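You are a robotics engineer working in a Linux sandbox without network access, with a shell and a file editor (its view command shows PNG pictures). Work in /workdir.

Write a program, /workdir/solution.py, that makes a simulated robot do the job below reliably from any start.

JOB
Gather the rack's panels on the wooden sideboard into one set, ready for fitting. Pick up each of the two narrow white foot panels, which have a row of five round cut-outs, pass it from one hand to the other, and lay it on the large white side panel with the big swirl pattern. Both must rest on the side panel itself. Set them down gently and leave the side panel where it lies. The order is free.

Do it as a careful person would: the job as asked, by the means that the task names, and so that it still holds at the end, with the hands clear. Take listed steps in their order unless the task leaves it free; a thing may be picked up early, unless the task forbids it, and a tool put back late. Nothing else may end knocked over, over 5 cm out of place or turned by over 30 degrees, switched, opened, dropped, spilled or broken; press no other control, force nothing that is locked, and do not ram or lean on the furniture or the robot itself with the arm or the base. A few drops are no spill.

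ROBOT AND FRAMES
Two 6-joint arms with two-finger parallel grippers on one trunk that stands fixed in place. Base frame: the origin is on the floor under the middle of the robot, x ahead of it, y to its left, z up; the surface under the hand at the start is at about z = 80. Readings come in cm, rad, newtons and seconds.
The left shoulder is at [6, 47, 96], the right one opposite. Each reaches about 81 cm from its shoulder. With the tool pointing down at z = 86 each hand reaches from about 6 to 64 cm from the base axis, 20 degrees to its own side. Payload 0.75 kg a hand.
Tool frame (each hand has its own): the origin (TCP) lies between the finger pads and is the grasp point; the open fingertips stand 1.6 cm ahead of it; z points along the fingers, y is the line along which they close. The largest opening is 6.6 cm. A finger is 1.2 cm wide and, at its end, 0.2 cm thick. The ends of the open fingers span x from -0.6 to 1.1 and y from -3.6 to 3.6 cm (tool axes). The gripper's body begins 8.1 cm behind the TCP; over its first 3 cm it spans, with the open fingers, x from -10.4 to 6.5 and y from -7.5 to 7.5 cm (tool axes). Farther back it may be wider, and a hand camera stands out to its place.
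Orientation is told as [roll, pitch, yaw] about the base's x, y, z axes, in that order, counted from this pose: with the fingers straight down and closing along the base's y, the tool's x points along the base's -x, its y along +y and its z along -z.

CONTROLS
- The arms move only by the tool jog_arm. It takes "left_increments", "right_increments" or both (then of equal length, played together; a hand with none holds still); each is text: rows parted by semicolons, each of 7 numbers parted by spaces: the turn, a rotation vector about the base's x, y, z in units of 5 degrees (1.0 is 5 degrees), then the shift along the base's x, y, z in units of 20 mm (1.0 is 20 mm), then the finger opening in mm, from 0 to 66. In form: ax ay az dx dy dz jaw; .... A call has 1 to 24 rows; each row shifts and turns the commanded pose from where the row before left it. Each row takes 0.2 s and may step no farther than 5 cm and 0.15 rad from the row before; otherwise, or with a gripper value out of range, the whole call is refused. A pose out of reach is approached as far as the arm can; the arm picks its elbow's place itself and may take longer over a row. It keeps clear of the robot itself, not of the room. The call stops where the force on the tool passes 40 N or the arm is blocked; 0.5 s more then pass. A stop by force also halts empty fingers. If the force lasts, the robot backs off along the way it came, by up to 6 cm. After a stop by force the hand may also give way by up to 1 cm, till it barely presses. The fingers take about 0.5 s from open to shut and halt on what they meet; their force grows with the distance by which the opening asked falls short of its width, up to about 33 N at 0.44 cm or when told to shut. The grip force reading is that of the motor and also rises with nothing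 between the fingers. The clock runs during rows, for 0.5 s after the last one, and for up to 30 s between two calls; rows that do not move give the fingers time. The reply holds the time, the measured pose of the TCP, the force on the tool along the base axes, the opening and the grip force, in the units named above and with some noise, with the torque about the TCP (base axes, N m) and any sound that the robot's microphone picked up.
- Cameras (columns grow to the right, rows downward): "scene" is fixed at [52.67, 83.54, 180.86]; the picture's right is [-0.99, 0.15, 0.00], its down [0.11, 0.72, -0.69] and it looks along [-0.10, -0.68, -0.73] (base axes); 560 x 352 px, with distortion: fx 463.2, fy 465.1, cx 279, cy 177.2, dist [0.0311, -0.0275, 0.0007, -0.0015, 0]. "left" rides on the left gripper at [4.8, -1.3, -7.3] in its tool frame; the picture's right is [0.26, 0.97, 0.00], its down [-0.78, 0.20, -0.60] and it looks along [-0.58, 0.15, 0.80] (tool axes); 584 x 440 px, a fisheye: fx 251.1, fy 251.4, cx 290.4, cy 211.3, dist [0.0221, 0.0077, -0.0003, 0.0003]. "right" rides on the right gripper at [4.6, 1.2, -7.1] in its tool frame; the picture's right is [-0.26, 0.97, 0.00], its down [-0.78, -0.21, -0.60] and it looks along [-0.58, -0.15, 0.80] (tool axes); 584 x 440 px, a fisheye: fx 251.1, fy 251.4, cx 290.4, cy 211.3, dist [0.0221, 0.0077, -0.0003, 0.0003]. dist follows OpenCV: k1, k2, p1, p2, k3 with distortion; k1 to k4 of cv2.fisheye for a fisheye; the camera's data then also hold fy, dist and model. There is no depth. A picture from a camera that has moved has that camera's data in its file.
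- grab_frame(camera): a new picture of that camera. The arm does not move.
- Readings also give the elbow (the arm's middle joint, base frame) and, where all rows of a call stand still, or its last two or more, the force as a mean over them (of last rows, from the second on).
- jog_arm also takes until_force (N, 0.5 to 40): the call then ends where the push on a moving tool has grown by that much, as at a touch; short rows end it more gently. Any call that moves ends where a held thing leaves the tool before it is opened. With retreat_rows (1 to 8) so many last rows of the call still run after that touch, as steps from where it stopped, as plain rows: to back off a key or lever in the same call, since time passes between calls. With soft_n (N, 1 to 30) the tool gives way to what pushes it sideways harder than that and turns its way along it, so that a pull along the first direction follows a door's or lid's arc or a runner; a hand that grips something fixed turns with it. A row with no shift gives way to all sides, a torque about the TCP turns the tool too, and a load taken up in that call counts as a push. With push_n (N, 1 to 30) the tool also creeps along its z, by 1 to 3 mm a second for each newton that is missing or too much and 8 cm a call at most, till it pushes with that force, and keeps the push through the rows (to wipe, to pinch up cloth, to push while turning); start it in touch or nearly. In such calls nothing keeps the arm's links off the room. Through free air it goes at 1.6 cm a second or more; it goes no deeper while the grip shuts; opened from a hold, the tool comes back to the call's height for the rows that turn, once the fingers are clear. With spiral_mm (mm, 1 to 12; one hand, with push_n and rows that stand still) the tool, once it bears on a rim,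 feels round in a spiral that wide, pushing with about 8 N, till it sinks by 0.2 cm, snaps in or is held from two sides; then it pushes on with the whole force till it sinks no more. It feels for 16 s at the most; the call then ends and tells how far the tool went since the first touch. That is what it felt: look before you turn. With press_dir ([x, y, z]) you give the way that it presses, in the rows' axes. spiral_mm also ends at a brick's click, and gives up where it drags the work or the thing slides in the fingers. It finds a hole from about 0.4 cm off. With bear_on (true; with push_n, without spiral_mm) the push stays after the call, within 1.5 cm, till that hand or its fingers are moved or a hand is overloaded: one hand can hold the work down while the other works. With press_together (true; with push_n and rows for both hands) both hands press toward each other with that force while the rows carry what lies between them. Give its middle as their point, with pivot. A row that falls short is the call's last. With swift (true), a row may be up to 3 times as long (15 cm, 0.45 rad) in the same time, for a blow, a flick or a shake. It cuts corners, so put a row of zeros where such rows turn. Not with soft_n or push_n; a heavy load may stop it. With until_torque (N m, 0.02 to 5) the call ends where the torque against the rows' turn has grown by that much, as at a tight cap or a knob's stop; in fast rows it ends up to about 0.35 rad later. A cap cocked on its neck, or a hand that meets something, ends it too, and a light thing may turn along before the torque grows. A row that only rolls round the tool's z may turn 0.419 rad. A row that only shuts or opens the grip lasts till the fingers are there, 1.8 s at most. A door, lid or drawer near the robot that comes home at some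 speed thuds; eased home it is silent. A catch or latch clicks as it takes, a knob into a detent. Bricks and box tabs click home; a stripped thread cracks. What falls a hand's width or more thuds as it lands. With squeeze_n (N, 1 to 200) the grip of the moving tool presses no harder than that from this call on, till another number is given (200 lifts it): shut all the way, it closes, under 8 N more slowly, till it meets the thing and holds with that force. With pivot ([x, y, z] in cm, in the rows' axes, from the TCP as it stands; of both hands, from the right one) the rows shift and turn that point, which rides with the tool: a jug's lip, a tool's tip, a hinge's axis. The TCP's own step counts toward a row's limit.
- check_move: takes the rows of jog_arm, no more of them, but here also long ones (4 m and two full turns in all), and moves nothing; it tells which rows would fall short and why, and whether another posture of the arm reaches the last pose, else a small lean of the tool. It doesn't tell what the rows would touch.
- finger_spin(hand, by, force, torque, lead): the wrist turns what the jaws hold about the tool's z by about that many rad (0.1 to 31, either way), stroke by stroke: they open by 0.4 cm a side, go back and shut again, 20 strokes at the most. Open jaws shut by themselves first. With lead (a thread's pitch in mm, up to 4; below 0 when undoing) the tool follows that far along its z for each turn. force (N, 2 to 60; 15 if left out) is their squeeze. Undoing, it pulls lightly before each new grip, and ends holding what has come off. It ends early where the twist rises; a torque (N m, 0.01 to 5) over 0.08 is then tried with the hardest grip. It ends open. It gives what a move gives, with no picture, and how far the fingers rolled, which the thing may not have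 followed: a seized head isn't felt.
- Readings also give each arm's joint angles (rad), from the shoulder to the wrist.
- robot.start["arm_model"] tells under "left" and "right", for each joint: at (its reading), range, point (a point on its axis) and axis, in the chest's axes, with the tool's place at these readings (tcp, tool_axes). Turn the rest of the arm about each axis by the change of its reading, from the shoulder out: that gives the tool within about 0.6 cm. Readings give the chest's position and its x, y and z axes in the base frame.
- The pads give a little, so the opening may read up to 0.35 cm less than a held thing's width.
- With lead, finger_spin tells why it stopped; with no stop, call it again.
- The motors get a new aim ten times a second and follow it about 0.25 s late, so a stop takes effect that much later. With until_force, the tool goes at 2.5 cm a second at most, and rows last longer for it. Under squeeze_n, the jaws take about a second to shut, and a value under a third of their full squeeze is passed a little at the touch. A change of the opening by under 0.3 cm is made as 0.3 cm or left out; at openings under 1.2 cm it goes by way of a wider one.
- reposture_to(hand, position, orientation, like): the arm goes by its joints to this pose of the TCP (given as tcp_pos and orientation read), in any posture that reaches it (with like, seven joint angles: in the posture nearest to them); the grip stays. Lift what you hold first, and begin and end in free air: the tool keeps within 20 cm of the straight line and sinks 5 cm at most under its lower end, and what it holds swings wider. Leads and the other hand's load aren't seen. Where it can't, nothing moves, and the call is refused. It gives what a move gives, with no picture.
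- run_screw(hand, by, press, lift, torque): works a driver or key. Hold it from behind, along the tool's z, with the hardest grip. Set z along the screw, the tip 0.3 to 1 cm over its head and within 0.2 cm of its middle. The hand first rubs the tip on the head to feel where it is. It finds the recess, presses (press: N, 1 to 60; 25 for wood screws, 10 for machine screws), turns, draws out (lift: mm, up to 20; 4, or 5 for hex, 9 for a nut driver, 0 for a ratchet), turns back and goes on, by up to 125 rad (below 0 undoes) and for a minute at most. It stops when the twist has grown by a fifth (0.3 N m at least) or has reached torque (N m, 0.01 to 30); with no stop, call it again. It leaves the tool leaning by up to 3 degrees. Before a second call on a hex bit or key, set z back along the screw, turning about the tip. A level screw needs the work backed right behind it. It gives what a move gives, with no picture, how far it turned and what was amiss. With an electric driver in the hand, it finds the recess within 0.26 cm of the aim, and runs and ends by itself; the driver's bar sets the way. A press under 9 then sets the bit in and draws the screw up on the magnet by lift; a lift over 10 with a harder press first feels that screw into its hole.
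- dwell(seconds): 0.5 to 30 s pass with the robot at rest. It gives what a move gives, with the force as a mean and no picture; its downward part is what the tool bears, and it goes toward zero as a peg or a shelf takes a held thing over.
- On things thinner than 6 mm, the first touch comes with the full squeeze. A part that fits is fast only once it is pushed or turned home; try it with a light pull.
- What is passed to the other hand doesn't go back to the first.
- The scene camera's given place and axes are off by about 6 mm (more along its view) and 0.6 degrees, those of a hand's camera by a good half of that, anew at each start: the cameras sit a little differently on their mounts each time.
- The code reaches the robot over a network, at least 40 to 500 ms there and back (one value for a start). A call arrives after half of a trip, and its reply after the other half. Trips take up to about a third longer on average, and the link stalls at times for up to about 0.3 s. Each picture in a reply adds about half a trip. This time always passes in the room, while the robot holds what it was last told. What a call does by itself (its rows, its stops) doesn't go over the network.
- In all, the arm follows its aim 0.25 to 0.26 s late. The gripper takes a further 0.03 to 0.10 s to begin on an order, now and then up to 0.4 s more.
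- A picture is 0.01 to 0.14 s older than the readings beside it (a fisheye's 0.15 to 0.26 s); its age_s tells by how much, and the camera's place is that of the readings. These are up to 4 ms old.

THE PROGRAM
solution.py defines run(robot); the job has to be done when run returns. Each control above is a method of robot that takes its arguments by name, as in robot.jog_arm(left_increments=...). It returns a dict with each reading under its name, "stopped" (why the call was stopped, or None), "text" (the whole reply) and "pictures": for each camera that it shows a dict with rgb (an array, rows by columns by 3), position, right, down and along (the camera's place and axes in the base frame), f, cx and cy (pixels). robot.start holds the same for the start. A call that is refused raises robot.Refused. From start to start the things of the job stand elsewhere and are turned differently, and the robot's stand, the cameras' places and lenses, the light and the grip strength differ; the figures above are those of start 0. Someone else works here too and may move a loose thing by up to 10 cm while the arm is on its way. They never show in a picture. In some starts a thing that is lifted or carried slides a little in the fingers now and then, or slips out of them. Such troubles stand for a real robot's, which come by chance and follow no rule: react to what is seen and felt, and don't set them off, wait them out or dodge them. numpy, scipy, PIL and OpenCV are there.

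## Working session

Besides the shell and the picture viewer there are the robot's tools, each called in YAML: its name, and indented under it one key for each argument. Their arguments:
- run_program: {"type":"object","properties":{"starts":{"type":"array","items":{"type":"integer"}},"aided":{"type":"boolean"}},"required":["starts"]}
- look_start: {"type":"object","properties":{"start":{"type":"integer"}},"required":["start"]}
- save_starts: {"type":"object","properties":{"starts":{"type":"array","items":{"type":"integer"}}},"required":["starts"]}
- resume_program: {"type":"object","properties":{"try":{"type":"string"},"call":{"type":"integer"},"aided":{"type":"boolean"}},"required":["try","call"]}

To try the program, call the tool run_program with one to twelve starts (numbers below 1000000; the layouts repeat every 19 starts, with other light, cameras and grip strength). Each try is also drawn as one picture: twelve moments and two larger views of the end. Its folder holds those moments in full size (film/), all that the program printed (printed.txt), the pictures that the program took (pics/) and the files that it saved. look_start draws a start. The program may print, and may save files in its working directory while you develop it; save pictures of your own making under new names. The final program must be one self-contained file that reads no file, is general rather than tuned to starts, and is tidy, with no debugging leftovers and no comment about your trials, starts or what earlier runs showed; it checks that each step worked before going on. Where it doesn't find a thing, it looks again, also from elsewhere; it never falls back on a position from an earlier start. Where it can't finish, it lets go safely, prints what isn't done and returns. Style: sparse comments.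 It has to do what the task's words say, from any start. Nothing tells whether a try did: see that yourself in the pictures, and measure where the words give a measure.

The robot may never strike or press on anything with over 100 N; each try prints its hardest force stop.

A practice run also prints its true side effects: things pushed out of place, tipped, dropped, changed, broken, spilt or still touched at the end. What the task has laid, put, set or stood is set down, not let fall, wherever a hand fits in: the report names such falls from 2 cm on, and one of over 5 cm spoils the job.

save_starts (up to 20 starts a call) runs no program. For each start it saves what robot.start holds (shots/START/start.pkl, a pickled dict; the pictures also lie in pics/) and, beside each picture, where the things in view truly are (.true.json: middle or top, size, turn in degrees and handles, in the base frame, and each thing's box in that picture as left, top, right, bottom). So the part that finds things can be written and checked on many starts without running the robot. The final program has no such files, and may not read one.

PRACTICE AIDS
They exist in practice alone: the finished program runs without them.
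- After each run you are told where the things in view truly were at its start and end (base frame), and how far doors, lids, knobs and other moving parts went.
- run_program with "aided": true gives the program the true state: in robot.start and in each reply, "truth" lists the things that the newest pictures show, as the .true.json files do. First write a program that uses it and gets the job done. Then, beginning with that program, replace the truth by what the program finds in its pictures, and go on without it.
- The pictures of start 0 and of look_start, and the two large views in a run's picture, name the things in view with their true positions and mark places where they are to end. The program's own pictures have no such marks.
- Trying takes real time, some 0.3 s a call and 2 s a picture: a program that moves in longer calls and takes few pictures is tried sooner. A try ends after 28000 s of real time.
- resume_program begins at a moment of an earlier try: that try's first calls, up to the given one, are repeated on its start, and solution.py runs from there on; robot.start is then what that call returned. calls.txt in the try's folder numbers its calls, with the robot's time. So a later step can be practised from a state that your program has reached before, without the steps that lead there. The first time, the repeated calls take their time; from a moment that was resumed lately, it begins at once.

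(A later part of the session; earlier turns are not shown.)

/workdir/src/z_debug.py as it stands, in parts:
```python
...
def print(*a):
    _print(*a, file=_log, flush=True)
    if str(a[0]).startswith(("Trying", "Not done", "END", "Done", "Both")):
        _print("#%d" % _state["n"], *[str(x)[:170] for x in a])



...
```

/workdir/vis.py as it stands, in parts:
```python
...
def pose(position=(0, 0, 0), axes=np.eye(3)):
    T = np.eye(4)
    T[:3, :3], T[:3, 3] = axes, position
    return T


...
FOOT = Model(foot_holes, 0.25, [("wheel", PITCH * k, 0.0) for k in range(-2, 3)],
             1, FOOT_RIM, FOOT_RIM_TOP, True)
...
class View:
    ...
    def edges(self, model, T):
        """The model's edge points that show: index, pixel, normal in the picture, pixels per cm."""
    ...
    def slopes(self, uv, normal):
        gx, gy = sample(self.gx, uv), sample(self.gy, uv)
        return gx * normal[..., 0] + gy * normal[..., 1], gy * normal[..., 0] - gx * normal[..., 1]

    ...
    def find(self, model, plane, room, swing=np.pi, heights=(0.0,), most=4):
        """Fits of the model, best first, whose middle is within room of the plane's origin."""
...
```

View /workdir/tmp/a.png

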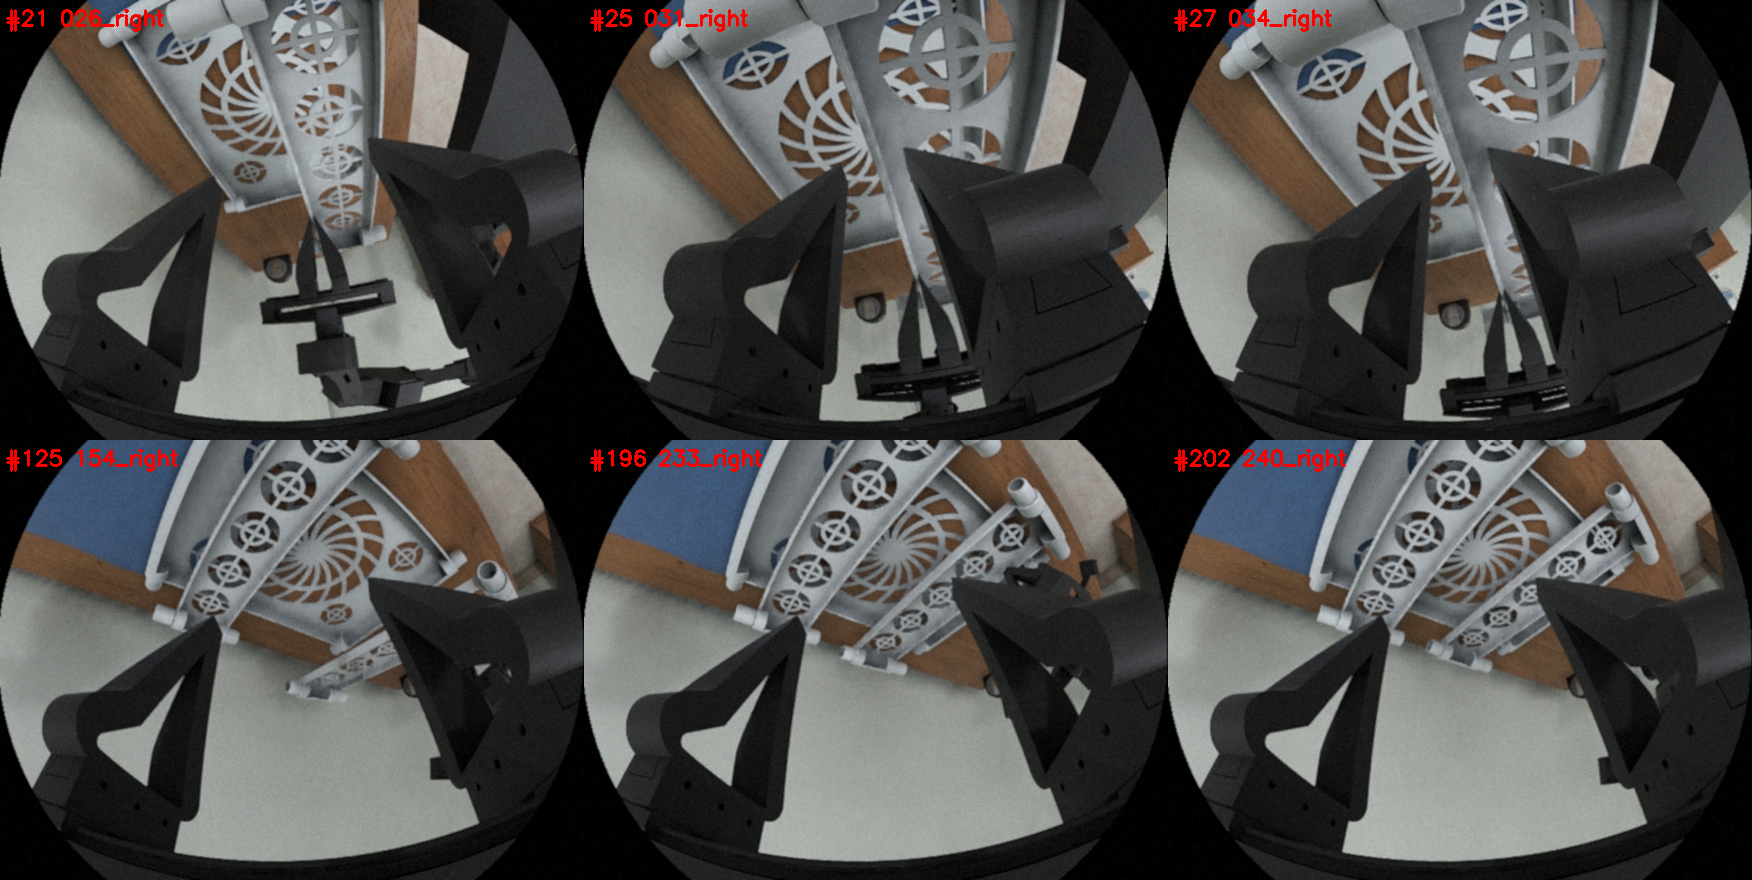

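```bash
cd /workdir && cat > pl.py <<'EOF'
import cv2,numpy as np,glob,re,os,json
def pics(run):
    run=glob.glob('/workdir/runs/%s'%run)[0]
    f=[x for x in sorted(glob.glob(run+'/pics/*.png')) if '/000_' not in x]
    calls=[int(l.split()[0]) for l in open(run+'/calls.txt') if 'grab_frame' in l][-len(f):]
    def load(c):
        x=dict(zip(calls,f))[c]; j=json.load(open(x[:-4]+'.json')); p=dict(j)
        p['rgb']=cv2.imread(x)[:,:,::-1].copy()
        for k in ('position','right','down','along','dist'): p[k]=np.array(p[k],float)
        return p
    return load
def overlay(v,m,T,scale=2):
    im=cv2.resize(v.picture['rgb'],None,fx=scale,fy=scale,interpolation=cv2.INTER_CUBIC)
    sh,uv,n,z=v.edges(m,T); a,b=v.slopes(uv,n); s=(a*a-b*b)/(a*a+b*b+v.noise**2)
    for u,k,aa in zip(uv,s,a): cv2.circle(im,tuple(int(round(((x+.5)*scale-.5)*4)) for x in u),6,((0,255,0) if aa<0 else (0,200,255)) if k>0.3 else (255,0,0),-1,shift=2)
    return im
EOF
cat runs/007_start2/pics/034_right.json | head -c 700; echo; cat > tmp/t4.py <<'EOF'
import sys; sys.path.insert(0,'/workdir')
from vis import *
from pl import *
L=pics('007_start2'); v=View(L(27)); print(v.noise)
g=pose([43.66,1.48,91.2],Rotation.from_euler('xyz',[4.4,4.3,89.3],degrees=True).as_matrix())
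fits=v.find(FOOT,g,(4,4),0.2,(-1.5,0,1.5))
for f in fits: print(int(f.score),round(f.quality,2),f.count,f.T[:3,3].round(2))
f2=v.find(FOOT,g,(14,14),1,(-1.5,0,1.5))
for f in f2: print(int(f.score),round(f.quality,2),f.count,f.T[:3,3].round(2))
cv2.imwrite('tmp/a.png',np.hstack([overlay(v,FOOT,fits[0].T,2)[:700,400:1100],overlay(v,FOOT,f2[0].T,2)[:700,400:1100]])[:,:,::-1])
EOF
python3 tmp/t4.py
```

```text
{"position": [46.37, -14.02, 99.31], "right": [-0.9522, 0.2697, 0.1438], "down": [0.2809, 0.5869, 0.7594], "along": [0.1205, 0.7635, -0.6346], "f": 251.1, "cx": 290.4, "cy": 211.3, "fy": 251.4, "dist": [0.0221, 0.0077, -0.0003, 0.0003], "model": "fisheye", "age_s": 0.201}
3.5751755
-11 0.18 487 [44.11  0.95 91.23]
-13 0.17 408 [43.53  1.66 90.98]
-21 0.15 396 [44.02  4.97 89.63]
-82 -0.0 409 [44.48 -2.43 92.84]
-156 0.0 797 [47.57  2.59 91.01]
107 0.55 304 [ 43.29 -10.82  91.44]
82 0.49 280 [43.66  7.26 90.65]
-6 0.18 313 [43.5  11.43 88.9 ]
-60 0.04 378 [43.55 10.56 89.26]
-67 0.03 387 [44.38 -2.14 92.72]
-119 -0.03 524 [52.75 14.36 90.98]
-126 -0.04 528 [44.88  9.55 88.92]
-128 0.03 764 [48.43  9.3  88.72]
```

View /workdir/tmp/a.png

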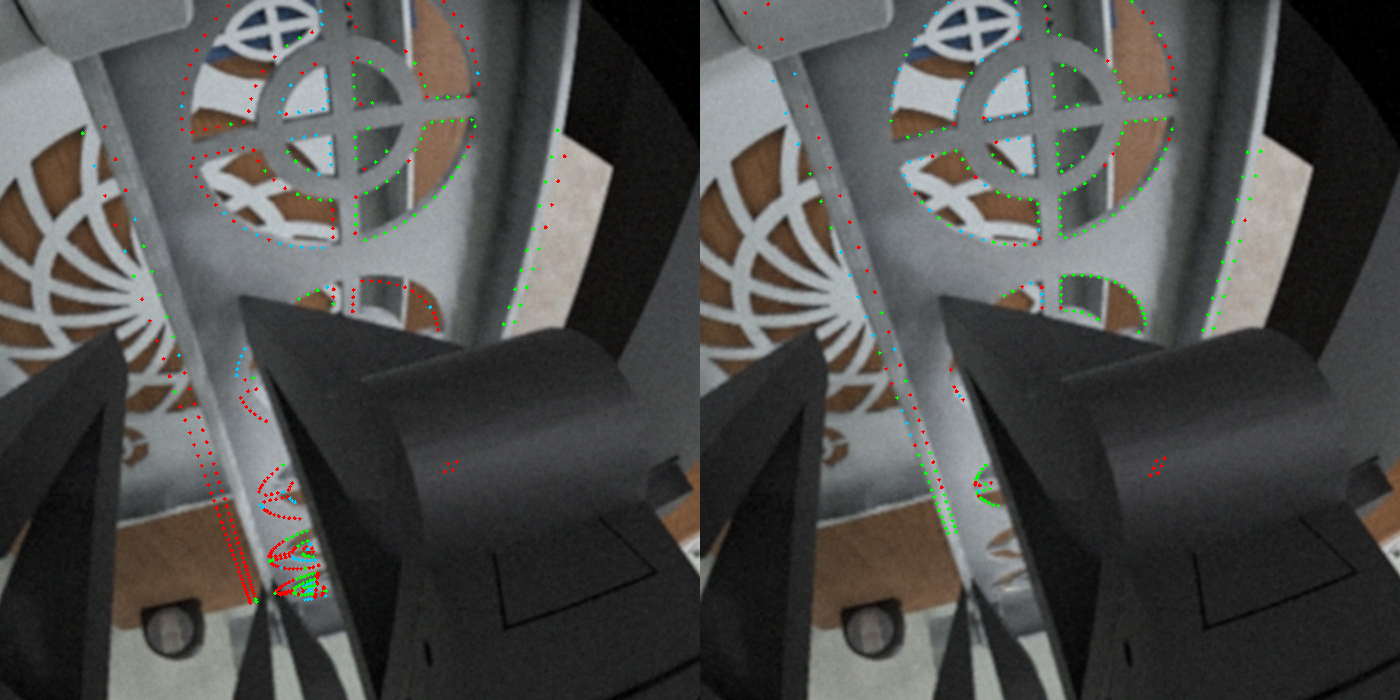

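```bash
cd /workdir && cat build.sh && ls && wc -l src/*.py && cat src/a_geom.py src/b_vision.py
```

```text
#!/bin/bash
cd /workdir
cat src/a_geom.py src/b_vision.py src/c_fingers.py src/d_arm.py src/e_job.py > vis.py
if [ "$1" = final ]; then cp vis.py solution.py; else cat vis.py src/z_debug.py > solution.py; fi
python3 -c "import solution"
__pycache__
brief.sh
build.sh
dev.py
fitdev.py
mont.py
mot.py
pics
pl.py
runs
shots
solution.py
src
start0
tmp
vis.py
   93 src/a_geom.py
  281 src/b_vision.py
   44 src/c_fingers.py
  101 src/d_arm.py
  250 src/e_job.py
   92 src/z_debug.py
  861 total
"""Pass both foot panels from hand to hand and lay them across the rims of the side panel.

Lengths are in cm. Poses are 4 x 4 matrices. A panel's frame lies in the middle of its floor,
z up; x runs along a foot panel, and from rim to rim on the side panel.
"""
import cv2
import numpy as np
from numpy.linalg import inv, norm
from scipy.ndimage import map_coordinates
from scipy.spatial.transform import Rotation

TABLE_Z = 80.0
FLOOR = 0.25                    # a panel's floor above what it lies on
FOOT_RIM, FOOT_RIM_TOP = 3.65, 1.0
SIDE_RIM, SIDE_RIM_TOP = 11.55, 1.95
PITCH = 6.0                     # between a foot panel's cut-outs
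TIP = 1.6                       # fingertips ahead of the TCP
DOWN = np.diag([-1.0, 1.0, -1.0])
PINCH = np.array([0.5, 0, TIP])  # lowest corner of the fingertips when the tool leans
WRIST, REACH = np.array([0, 0, -20.0]), 58.5
GRIP_AT, LEAN = 9.0, np.radians(20)
WIDE, NARROW = 66, 26           # finger openings, mm
CARRY_Z = 90.5
PEG = 6.5                       # half of a foot panel's width over its pegs
SLOT, LAID_Z = 7.6, SIDE_RIM_TOP + FLOOR
WALL, LAMP_Y, LAMP_Z = 22.0, 58.0, 106.0    # behind and right of the side panel; wrist height under the lamp


def pose(position=(0, 0, 0), axes=np.eye(3)):
    T = np.eye(4)
    T[:3, :3], T[:3, 3] = axes, position
    return T


def turn(vector):
    return Rotation.from_rotvec(vector).as_matrix()


def turn_of(axes):
    return Rotation.from_matrix(axes).as_rotvec()


def flat(x, y, z, yaw=0.0):
    return pose((x, y, z), turn([0, 0, yaw]))


def shifted(T, by):
    return pose(T[:3, 3] + by, T[:3, :3])


def apply(T, points):
    return np.asarray(points, float) @ T[:3, :3].T + T[:3, 3]


def yaw_of(T):
    return np.arctan2(T[1, 0], T[0, 0])


def tilt_of(T):
    return np.arccos(np.clip(T[2, 2], -1, 1))


def gap(A, B):
    return norm(A[:2, 3] - B[:2, 3])


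def facing(T, direction):
    """The same panel pose, turned end for end if need be to point along the direction."""
    return T if T[:3, 0] @ direction >= 0 else T @ flat(0, 0, 0, np.pi)


def levelled(T, z):
    return flat(T[0, 3], T[1, 3], z, yaw_of(T))


def farthest(foot):
    """The largest x that a foot panel takes up, with its pegs."""
    return foot[0, 3] + 17 * abs(foot[0, 0]) + PEG * abs(foot[0, 1])


def blend(A, B, share):
    axes = turn(share * turn_of(B[:3, :3] @ A[:3, :3].T)) @ A[:3, :3]
    return pose(A[:3, 3] + share * (B[:3, 3] - A[:3, 3]), axes)


def in_steps(poses, size):
    """A path through the poses in steps of at most size cm and size / 30 rad."""
    path = poses[:1]
    for a, b in zip(poses, poses[1:]):
        count = int(max(norm(b[:3, 3] - a[:3, 3]), 30 * norm(turn_of(b[:3, :3] @ a[:3, :3].T))) / size) + 1
        path += [blend(a, b, (k + 1) / count) for k in range(count)]
    return path

# ---------------------------------------------------------------- panel models

def wheel(x, y, wide=1.0, tall=1.0):
    """Depth inside the holes of one round cut-out; negative on the plastic."""
    r = np.hypot(x / wide, y / tall)
    rings = np.minimum(2.535 - r, np.maximum(r - 1.52, 1.04 - r))
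    return np.minimum(rings, np.minimum(abs(x), abs(y)) - 0.22)


def swirl(x, y):
    r = np.hypot(x, y)
    phase = (np.arctan2(y, x) + 0.0835 * r + np.pi / 16 - 0.01) % (np.pi / 8) - np.pi / 16
    arms = abs(phase) * r / np.hypot(1, 0.0835 * r) - 0.35
    return np.minimum(np.minimum(9.0 - r, np.maximum(r - 6.5, 5.63 - r)), arms)


def foot_holes(x, y):
    return wheel(x - PITCH * np.clip(np.round(x / PITCH), -2, 2), y)


def side_holes(x, y):
    return np.maximum.reduce([swirl(x, y), wheel(abs(x) - 7.25, y - 10.6),
                              wheel(abs(x) - 7.25, y + 10.65, 1.25, 0.8)])


def outline(holes, spacing):
    """Points on the holes' edges, with normals that point into the holes."""
    axis = np.arange(-15, 15, 0.025)
    contours, _ = cv2.findContours((holes(*np.meshgrid(axis, axis)) > 0).astype(np.uint8),
                                   cv2.RETR_LIST, cv2.CHAIN_APPROX_NONE)
    x, y = axis[np.vstack(contours)[::int(spacing / 0.028), 0]].T
    e = 0.08
    slope = np.c_[holes(x + e, y) - holes(x - e, y), holes(x, y + e) - holes(x, y - e), 0 * x] / (2 * e)
    size = norm(slope, axis=1)
    smooth = size > 0.78
    normals = slope[smooth] / size[smooth, None]
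    points = np.c_[x, y, 0 * x][smooth] - normals * holes(x, y)[smooth, None]
    return points, normals


class Model:
    """A panel as edge points, and as round marks (kind, x, y) by which it is first found."""

    def __init__(self, holes, spacing, marks, across, rim, top, half_turn):
        points, normals = outline(holes, spacing)
        out, along = np.eye(3)[across], np.eye(3)[1 - across]
        run = np.outer(np.arange(-13, 13.1, 2 * spacing), along) + [0, 0, top]
        for middle in (-rim, rim):
            for side in (-1, 1):
                points = np.vstack([points, run + out * (middle + 0.15 * side)])
                normals = np.vstack([normals, np.tile(side * out, (len(run), 1))])
        self.points, self.normals = points, normals
        self.tangents = np.cross([0, 0, 1.0], normals)
        self.marks, self.half_turn = marks, half_turn
        self.repeat = 20 if half_turn else 2


MARKS = {"wheel": outline(wheel, 0.1), "swirl": outline(swirl, 0.2)}
FOOT = Model(foot_holes, 0.25, [("wheel", PITCH * k, 0.0) for k in range(-2, 3)],
             1, FOOT_RIM, FOOT_RIM_TOP, True)
SIDE = Model(side_holes, 0.4, [("swirl", 0.0, 0.0), ("wheel", -7.25, 10.6), ("wheel", 7.25, 10.6)],
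             0, SIDE_RIM, SIDE_RIM_TOP, False)


def mark_kernel(kind, step):
    """A mark's edge directions, as doubled angles, averaged over all its turns."""
    points, normals = MARKS[kind]
    radius = norm(points, axis=1)
    slant = np.exp(2j * (np.arctan2(normals[:, 1], normals[:, 0]) - np.arctan2(points[:, 1], points[:, 0])))
    radii = np.arange(0.5, radius.max() + 0.5, 0.05)
    profile = np.exp(-0.5 * ((radii[:, None] - radius) / 0.13) ** 2) @ slant / radii
    half = int(radii[-1] / step)
    x, y = np.meshgrid(*[np.arange(-half, half + 1) * step] * 2)
    kernel = np.interp(np.hypot(x, y), radii, profile, left=0, right=0) * np.exp(2j * np.arctan2(y, x))
    return kernel / abs(kernel).sum()


# ---------------------------------------------------------------- pictures

def camera_pose(picture):
    return pose(picture["position"], np.array([picture["right"], picture["down"], picture["along"]]).T)


def sample(image, uv):
    return map_coordinates(image, [uv[..., 1], uv[..., 0]], order=1, mode="constant")


class Fit:
    """A panel's pose in a picture: score sums the edges' support, quality is its mean."""

    def __init__(self, T, support):
        self.T, self.count = T, len(support)
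        self.score = float(np.sum(support - 0.2))
        self.quality = float(np.mean(support)) if len(support) else 0.0


class View:
    def __init__(self, picture, offset=(0, 0, 0)):
        self.picture = picture
        self.camera = shifted(camera_pose(picture), offset)
        self.fisheye = picture["model"] == "fisheye"
        rgb = cv2.GaussianBlur(np.asarray(picture["rgb"], np.float32), (0, 0), 0.8 if self.fisheye else 0.5)
        self.bright, white = rgb.max(2), rgb.min(2)
        level = np.percentile(white, 92)
        robot = (self.bright < 0.42 * level) & (self.bright - white < 0.22 * self.bright + 3)
        robot = cv2.morphologyEx(robot.astype(np.uint8), cv2.MORPH_OPEN, np.ones((5, 5)))
        self.clear = (cv2.dilate(robot, np.ones((7, 7))) == 0).astype(np.float32)
        self.gy, self.gx = np.gradient(white)
        self.noise = max(0.008 * level, 2.0 * np.median(np.hypot(self.gx, self.gy)[self.clear > 0]))

    def project(self, points):
        p, k = self.picture, self.picture["dist"]
        x, y, z = np.moveaxis((points - self.camera[:3, 3]) @ self.camera[:3, :3], -1, 0)
        r = np.hypot(x, y) + 1e-9
        angle = np.arctan2(r, z)
        if self.fisheye:
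            a2 = np.minimum(angle, 1.5) ** 2
            scale = angle * (1 + a2 * (k[0] + a2 * (k[1] + a2 * (k[2] + a2 * k[3])))) / r
            u, v = x * scale, y * scale
        else:
            t = np.tan(np.minimum(angle, 0.95))
            x, y, t2 = x * t / r, y * t / r, t * t
            scale = 1 + t2 * (k[0] + t2 * (k[1] + t2 * k[4]))
            u = x * scale + 2 * k[2] * x * y + k[3] * (t2 + 2 * x * x)
            v = y * scale + 2 * k[3] * x * y + k[2] * (t2 + 2 * y * y)
        return np.stack([p["f"] * u + p["cx"], p["fy"] * v + p["cy"]], -1)

    def hide(self, foot):
        """Leave out what a foot panel covers."""
        run = np.linspace(-17, 17, 18)
        for near, far in zip(run, run[1:]):
            block = [(x, y, z) for x in (near, far) for y in (-3.9, 3.9) for z in (0, FOOT_RIM_TOP)]
            cv2.fillConvexPoly(self.clear, cv2.convexHull(self.project(apply(foot, block)).astype(np.int32)), 0)

    def edges(self, model, T):
        """The model's edge points that show: index, pixel, normal in the picture, pixels per cm."""
        uv = self.project(apply(T, model.points))
        along = self.project(apply(T, model.points + 0.05 * model.tangents)) - uv
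        out = (self.project(apply(T, model.points + 0.05 * model.normals)) - uv) / 0.05
        normal = along[:, ::-1] * [1, -1] / (norm(along, axis=1, keepdims=True) + 1e-9)
        zoom = np.sum(normal * out, 1)
        shown = np.flatnonzero((sample(self.clear, uv) > 0.9) & (abs(zoom) > 1.2))
        return shown, uv[shown], (normal * np.sign(zoom)[:, None])[shown], abs(zoom[shown])

    def slopes(self, uv, normal):
        gx, gy = sample(self.gx, uv), sample(self.gy, uv)
        return gx * normal[..., 0] + gy * normal[..., 1], gy * normal[..., 0] - gx * normal[..., 1]

    def judge(self, model, T):
        _, uv, normal, _ = self.edges(model, T)
        across, along = self.slopes(uv, normal)
        support = (across ** 2 - along ** 2) / (across ** 2 + along ** 2 + self.noise ** 2)
        return Fit(T, np.where((across > 0) & (support > 0), 0.6 * support, support))

    def solve(self, T, guess, points, residual, weight, slack):
        """One Gauss-Newton step, held to the guess by the slack in height and tilt."""
        pivot = pose(points.mean(0))

        def moved(x):
            return T @ pivot @ pose(x[3:], turn(x[:3])) @ inv(pivot)

        def errors(x):
            M = moved(x)
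            off = inv(guess @ pivot) @ M @ pivot
            held = np.r_[turn_of(off[:3, :3]) / [slack[1], slack[1], 0.3], off[:3, 3] / [5, 5, slack[0]]]
            return np.r_[weight * residual(self.project(apply(M, points))), held]

        now = errors(np.zeros(6))
        jacobian = np.stack([(errors(1e-4 * e) - now) / 1e-4 for e in np.eye(6)], 1)
        return moved(-np.linalg.lstsq(jacobian, now, rcond=None)[0])

    def refine(self, model, T, guess, slack):
        for reach in (0.45, 0.35, 0.28, 0.22, 0.16, 0.12, 0.1):
            shown, uv, normal, zoom = self.edges(model, T)
            if len(shown) < 40:
                break
            spread = np.maximum(reach * zoom, 1.0)
            offsets = np.linspace(-1.5, 1.5, 19) * spread[:, None]
            across, along = self.slopes(uv[:, None] + offsets[..., None] * normal[:, None], normal[:, None])
            size = np.maximum(abs(across) - 0.7 * abs(along), 0)
            left, middle, right = size[:, :-2], size[:, 1:-1], size[:, 2:]
            merit = middle / (middle + 2 * self.noise) * ((middle >= left) & (middle > right))
            merit *= np.where(across[:, 1:-1] < 0, 1, 0.55) * np.exp(-0.5 * np.linspace(-4 / 3, 4 / 3, 17) ** 2)
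            best = np.arange(len(shown)), merit.argmax(1)
            bend = np.maximum(2 * middle[best] - left[best] - right[best], 1e-6)
            found = offsets[:, 1:-1][best] + np.clip(0.5 * (right[best] - left[best]) / bend, -1, 1) * spread / 6
            target = uv + found[:, None] * normal
            weight = 0.3 * merit[best] / np.sqrt(1 + (2 * found / spread) ** 2)
            T = self.solve(T, guess, model.points[shown], lambda q: np.sum((q - target) * normal, 1), weight, slack)
        return self.judge(model, T)

    def mark_maps(self, kinds, plane, half, step):
        """How well each kind of mark fits at each cell of a grid on the plane."""
        x, y = np.meshgrid(*[np.arange(-h, h, step) for h in half])
        uv = self.project(apply(plane, np.stack([x, y, 0 * x], -1))).astype(np.float32)
        gx, gy = (cv2.remap(g * self.clear, uv, None, cv2.INTER_LINEAR) for g in (self.gx, self.gy))
        dy, dx = np.gradient(uv, axis=(0, 1))
        slope = gx * dx[..., 0] + gy * dx[..., 1] + 1j * (gx * dy[..., 0] + gy * dy[..., 1])
        power = gx ** 2 + gy ** 2
        field = slope ** 2 / (abs(slope) ** 2 + 1e-9) * power / (power + self.noise ** 2)
        maps = {}
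        for kind in kinds:
            kernel = mark_kernel(kind, step)
            maps[kind] = sum(cv2.filter2D(np.float32(part(field)), -1, np.float32(part(kernel)),
                                          borderType=cv2.BORDER_CONSTANT) for part in (np.real, np.imag))
        return maps

    def layouts(self, model, plane, room, swing, most):
        """The likeliest placings of the model's marks about the plane's origin, as (worth, pose, pixels)."""
        distance = norm(plane[:3, 3] - self.camera[:3, 3])
        step = float(np.clip(distance / self.picture["f"], 0.08, 0.18))
        spots = np.array([m[1:] for m in model.marks])
        half = np.add(room, [15.5, 3.5 + 12 * np.sin(min(swing, 1.6))] if model is FOOT else 16.5)
        maps = self.mark_maps({m[0] for m in model.marks}, plane, half, step)
        near = 2 * int(0.55 / step) + 1
        spread = {kind: cv2.dilate(m, np.ones((near, near))) for kind, m in maps.items()}
        swing = min(swing, np.pi / 2 if model.half_turn else np.pi)
        yaws, scales = (a.ravel() for a in np.meshgrid(np.arange(-swing, swing, 0.035), [0.92, 0.96, 1, 1.04, 1.08]))
        arms = (spots @ [1, 1j]) * (scales * np.exp(1j * yaws))[:, None]
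        rows = []
        for k, (kind, _, _) in enumerate(model.marks):
            peaks = np.argwhere((maps[kind] == spread[kind]) & (maps[kind] > 0.1))
            for i, j in peaks[np.argsort(-maps[kind][tuple(peaks.T)])[:25]]:
                centres = (j * step - half[0]) + 1j * (i * step - half[1]) - arms[:, k]
                at = centres[:, None] + arms
                cells = np.stack([at.real + half[0], at.imag + half[1]], -1) / step
                worth = sum((sample(spread[m[0]], cells[:, n]) + 0.3 * sample(maps[m[0]], cells[:, n]))
                            * (3 if m[0] == "swirl" else 1) for n, m in enumerate(model.marks))
                worth[(abs(centres.real) > room[0]) | (abs(centres.imag) > room[1])] = 0
                best = worth.argmax()
                rows.append((worth[best], centres[best], yaws[best], cells[best]))
        kept = []
        for worth, centre, yaw, cells in sorted(rows, key=lambda row: -row[0]):
            if worth < 0.15 or len(kept) == most:
                break
            apart = [((centre - c) * np.exp(-1j * a), np.sin(yaw - a)) for _, c, a, _ in kept]
            if any(abs(d.real) < model.repeat and abs(d.imag) < 2 and abs(a) < 0.15 for d, a in apart):
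                continue
            seen = []
            for (kind, x, y), cell in zip(model.marks, cells):
                j, i = np.maximum(np.round(cell).astype(int) - near // 2, 0)
                patch = maps[kind][i:i + near, j:j + near]
                if patch.size and patch.max() > 0.12:
                    top = np.unravel_index(patch.argmax(), patch.shape)
                    spot = [(j + top[1]) * step - half[0], (i + top[0]) * step - half[1], 0]
                    seen.append([x, y, 0, *self.project(apply(plane, spot)), patch.max()])
            if seen:
                kept.append((worth, centre, yaw, np.array(seen)))
        return [(worth, plane @ flat(c.real, c.imag, 0, yaw), seen) for worth, c, yaw, seen in kept]

    def best_shift(self, fit, plane, room, slack):
        """A row of cut-outs also fits when it is off by whole cut-outs: take the best of these."""
        poses = [fit.T @ flat(PITCH * k, 0, 0) for k in (-3, -2, -1, 1, 2, 3)]
        poses = [T for T in poses if np.all(abs(apply(inv(plane), T[:3, 3])[:2]) < room)]
        other = max((self.judge(FOOT, T) for T in poses), key=lambda f: f.score, default=None)
        if other is None or other.score < 0.6 * fit.score:
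            return fit
        return max(fit, self.refine(FOOT, other.T, other.T, slack), key=lambda f: f.score)

    def find(self, model, plane, room, swing=np.pi, heights=(0.0,), most=4):
        """Fits of the model, best first, whose middle is within room of the plane's origin."""
        slack = (1.5, 0.07) if self.fisheye else (0.4, 0.006)
        layouts = [row for h in heights for row in self.layouts(model, plane @ flat(0, 0, h), room, swing, most)]
        fits = [self.refine(model, plane, plane, slack)]
        for _, guess, seen in sorted(layouts, key=lambda row: -row[0])[:most + len(heights)]:
            T = guess
            for _ in range(2):
                T = self.solve(T, guess, seen[:, :3], lambda q: (q - seen[:, 3:5]).ravel(),
                               np.repeat(2 * seen[:, 5], 2), slack)
            fits.append(self.refine(model, T, guess, slack))
        if model is FOOT:
            fits = [self.best_shift(fit, plane, room, slack) for fit in fits]
        return sorted(fits, key=lambda fit: -fit.score)

    def best(self, model, plane, room, swing=np.pi, heights=(-1.5, 1.5), accept=lambda T: True):
        """The pose of the best sound fit, or None."""
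        for fit in self.find(model, plane, room, swing, heights):
            if fit.score > 60 and fit.quality > (0.4 if self.fisheye else 0.3) and accept(fit.T):
                return fit.T
        return None
```

```bash
cd /workdir && cat src/c_fingers.py src/d_arm.py
```

```text
def finger_outline(width):
    """Points on the edges of both fingers, their directions, and a point inside each (tool frame)."""
    near, far = np.array([0.5, 0, TIP]), np.array([-0.5, 0, TIP])
    lines = [(near + [0, 0.18, 0], np.array([0.362, 0.97, -2.0]), np.linspace(0.1, 1, 14)),
             (far, np.array([-0.962, 0.27, -2.5]), np.linspace(0.1, 1, 14)),
             (near, far - near, np.linspace(0.15, 0.85, 10))]
    points = np.vstack([start + np.outer(shares, run) for start, run, shares in lines])
    runs = np.vstack([np.tile(run / norm(run), (len(shares), 1)) for _, run, shares in lines])
    inside = np.tile([0.2, 0.3, 0.2], (len(points), 1))
    half, mirror = np.array([0, width / 2, 0]), np.array([1, -1, 1])
    return [np.vstack([a, a * mirror]) for a in (points + half, runs, inside + half)]


def camera_error(picture, tool, width):
    """How far the camera truly lies from its given place (tool axes), judged by the fingers, and the share of them seen."""
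    view = View(picture)
    points, runs, inside = finger_outline(width)

    def pixels(error, of=points):
        return view.project(apply(tool, of - np.asarray(error)[..., None, :]))

    along = pixels(np.zeros(3), points + 0.05 * runs) - pixels(np.zeros(3))
    normal = along[:, ::-1] * [1, -1] / norm(along, axis=1, keepdims=True)
    normal *= np.sign(np.sum(normal * (pixels(np.zeros(3)) - pixels(np.zeros(3), inside)), 1))[:, None]

    def rise(image, uv, normal):
        return sample(image, uv + normal) - sample(image, uv - normal)

    steps = np.arange(-1.3, 1.31, 0.1)
    grid = np.stack(np.meshgrid(steps, steps, 1.6 * steps[::2]), -1).reshape(-1, 3) @ (inv(tool) @ view.camera)[:3, :3].T
    shade = np.log(cv2.GaussianBlur(view.bright, (0, 0), 1.2) + 10)
    error = grid[np.tanh(4 * rise(shade, pixels(grid), 1.5 * normal)).mean(1).argmax()]
    for reach in (4.0, 3.0, 2.0):
        offsets = np.arange(-reach, reach + 0.01, 0.1)
        uv = pixels(error)
        rises = rise(view.bright, uv[:, None] + offsets[:, None] * normal[:, None], normal[:, None])
        found = offsets[rises.argmax(1)]
        seen = (rises.max(1) > 3 * view.noise) & (abs(found) < reach - 0.05)
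        weight = seen / np.hypot(1, 3 * found / reach)
        jacobian = np.stack([np.sum((pixels(error + 0.01 * e) - uv) * normal, 1) / 0.01 for e in np.eye(3)], 1)
        error = error + np.linalg.lstsq(jacobian * weight[:, None], found * weight, rcond=None)[0]
    return error, np.mean(seen & (abs(found) < 1))


# ---------------------------------------------------------------- arms

class Trouble(Exception):
    """A step did not work out."""


class Arm:
    """One arm. Its readings are some degrees off, so it works by what its own camera sees."""

    def __init__(self, robot, hand, arms):
        self.robot, self.hand, self.arms = robot, hand, arms
        self.side = 1 if hand == "left" else -1
        start = robot.start
        self.shoulder = np.add(start["chest position"], start["arm_model"][hand]["point"][1])
        self.read(start)
        self.aim, self.jaw = self.tool, WIDE
        self.mount = inv(self.tool) @ camera_pose(start["pictures"][hand])
        self.error, self.trust = camera_error(start["pictures"][hand], self.tool, self.width)
        self.held = None            # pose of the held panel in the tool frame
        self.lamp_y = -np.inf

    def read(self, reply):
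        axes = Rotation.from_euler("xyz", reply[self.hand + "_orientation"]).as_matrix() @ DOWN
        self.tool = pose(reply[self.hand + "_tcp_pos"], axes)
        self.width = reply[self.hand + "_width"]

    @property
    def holding(self):
        return self.jaw == 0 and 0.08 < self.width < 0.6

    def look(self):
        picture = self.robot.grab_frame(camera=self.hand)["pictures"][self.hand]
        self.tool = camera_pose(picture) @ inv(self.mount)
        if self.trust < 0.85 and self.width > 6:
            self.error, self.trust = max((self.error, self.trust), camera_error(picture, self.tool, self.width),
                                         key=lambda found: found[1])
        return View(picture, self.tool[:3, :3] @ self.error)

    def stretch(self, tool):
        return norm(apply(tool, WRIST) - self.shoulder)

    def under_lamp(self, tool):
        _, y, z = apply(tool, WRIST)
        return shifted(tool, [0, 0, min(0, LAMP_Z + max(0, y - self.lamp_y) - z)])

    def follow(self, poses, jaw=None, speed=3.5, rest=1):
        """Lead the commanded pose through the poses, by at most speed cm a row."""
        self.jaw = self.jaw if jaw is None else jaw
        path = [self.under_lamp(T) for T in in_steps([self.aim] + poses, speed)[1:]]
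        path = in_steps([self.aim] + path, speed + 0.5)
        path += [path[-1]] * rest
        rows = [np.r_[np.degrees(turn_of(b[:3, :3] @ a[:3, :3].T)) / 5, (b[:3, 3] - a[:3, 3]) / 2, self.jaw]
                for a, b in zip(path, path[1:])]
        for first in range(0, len(rows), 24):
            text = ";".join(" ".join("%.5f" % n for n in row) for row in rows[first:first + 24])
            reply = self.robot.jog_arm(**{self.hand + "_increments": text})
            for arm in self.arms:
                arm.read(reply)
            if reply["stopped"]:
                self.aim = self.tool
                raise Trouble("the %s arm stopped: %s" % (self.hand, reply["stopped"]))
            self.aim = path[min(first + 24, len(rows))]

    def move(self, target, **how):
        self.follow([target], **how)

    def nudge(self, target, **how):
        """Move the command by what the tool still lacks, which makes up for friction and sag."""
        axes = target[:3, :3] @ self.tool[:3, :3].T @ self.aim[:3, :3]
        self.move(pose(self.aim[:3, 3] + target[:3, 3] - self.tool[:3, 3], axes), **how)

    def rise(self, by, **how):
        self.move(shifted(self.aim, [0, 0, by]), **how)

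    def set_jaw(self, jaw, ease=0.0):
        """Open or shut the fingers, after easing the command up so that they don't scrape."""
        if ease:
            self.rise(ease)
        self.move(self.aim, jaw=jaw, rest=3)

    def viewpoint(self, point, distance=27.0):
        """A tool pose within reach from which the camera sees the point above the fingers."""
        heading = turn([0, 0, np.arctan2(*(point - self.shoulder)[1::-1])])
        for lean in np.radians(np.arange(15, 51, 5)):
            axes = heading @ turn([0, -lean, 0])
            camera = point + distance * axes @ turn([0, -0.25, 0])[:, 2]
            tool = pose(camera - axes @ DOWN @ self.mount[:3, 3], axes @ DOWN)
            if self.stretch(tool) < REACH - 3:
                return tool
        toward = self.shoulder - apply(tool, WRIST)
        return shifted(tool, toward * [1, 1, 0] * (1 - (REACH - 3) / norm(toward)))

    def grip(self, panel, height):
        """The tool pose with the fingertips astride the panel's rim, this high above its floor."""
        return panel @ pose((-GRIP_AT, self.side * FOOT_RIM, height), turn([0, -LEAN, 0]) @ DOWN) @ pose(-PINCH)

    def off_grip(self, panel):
        """Where the fingertips are from their place on the rim: along, across and above the floor."""
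        return apply(inv(panel) @ self.tool, PINCH) - [-GRIP_AT, self.side * FOOT_RIM, 0]
```

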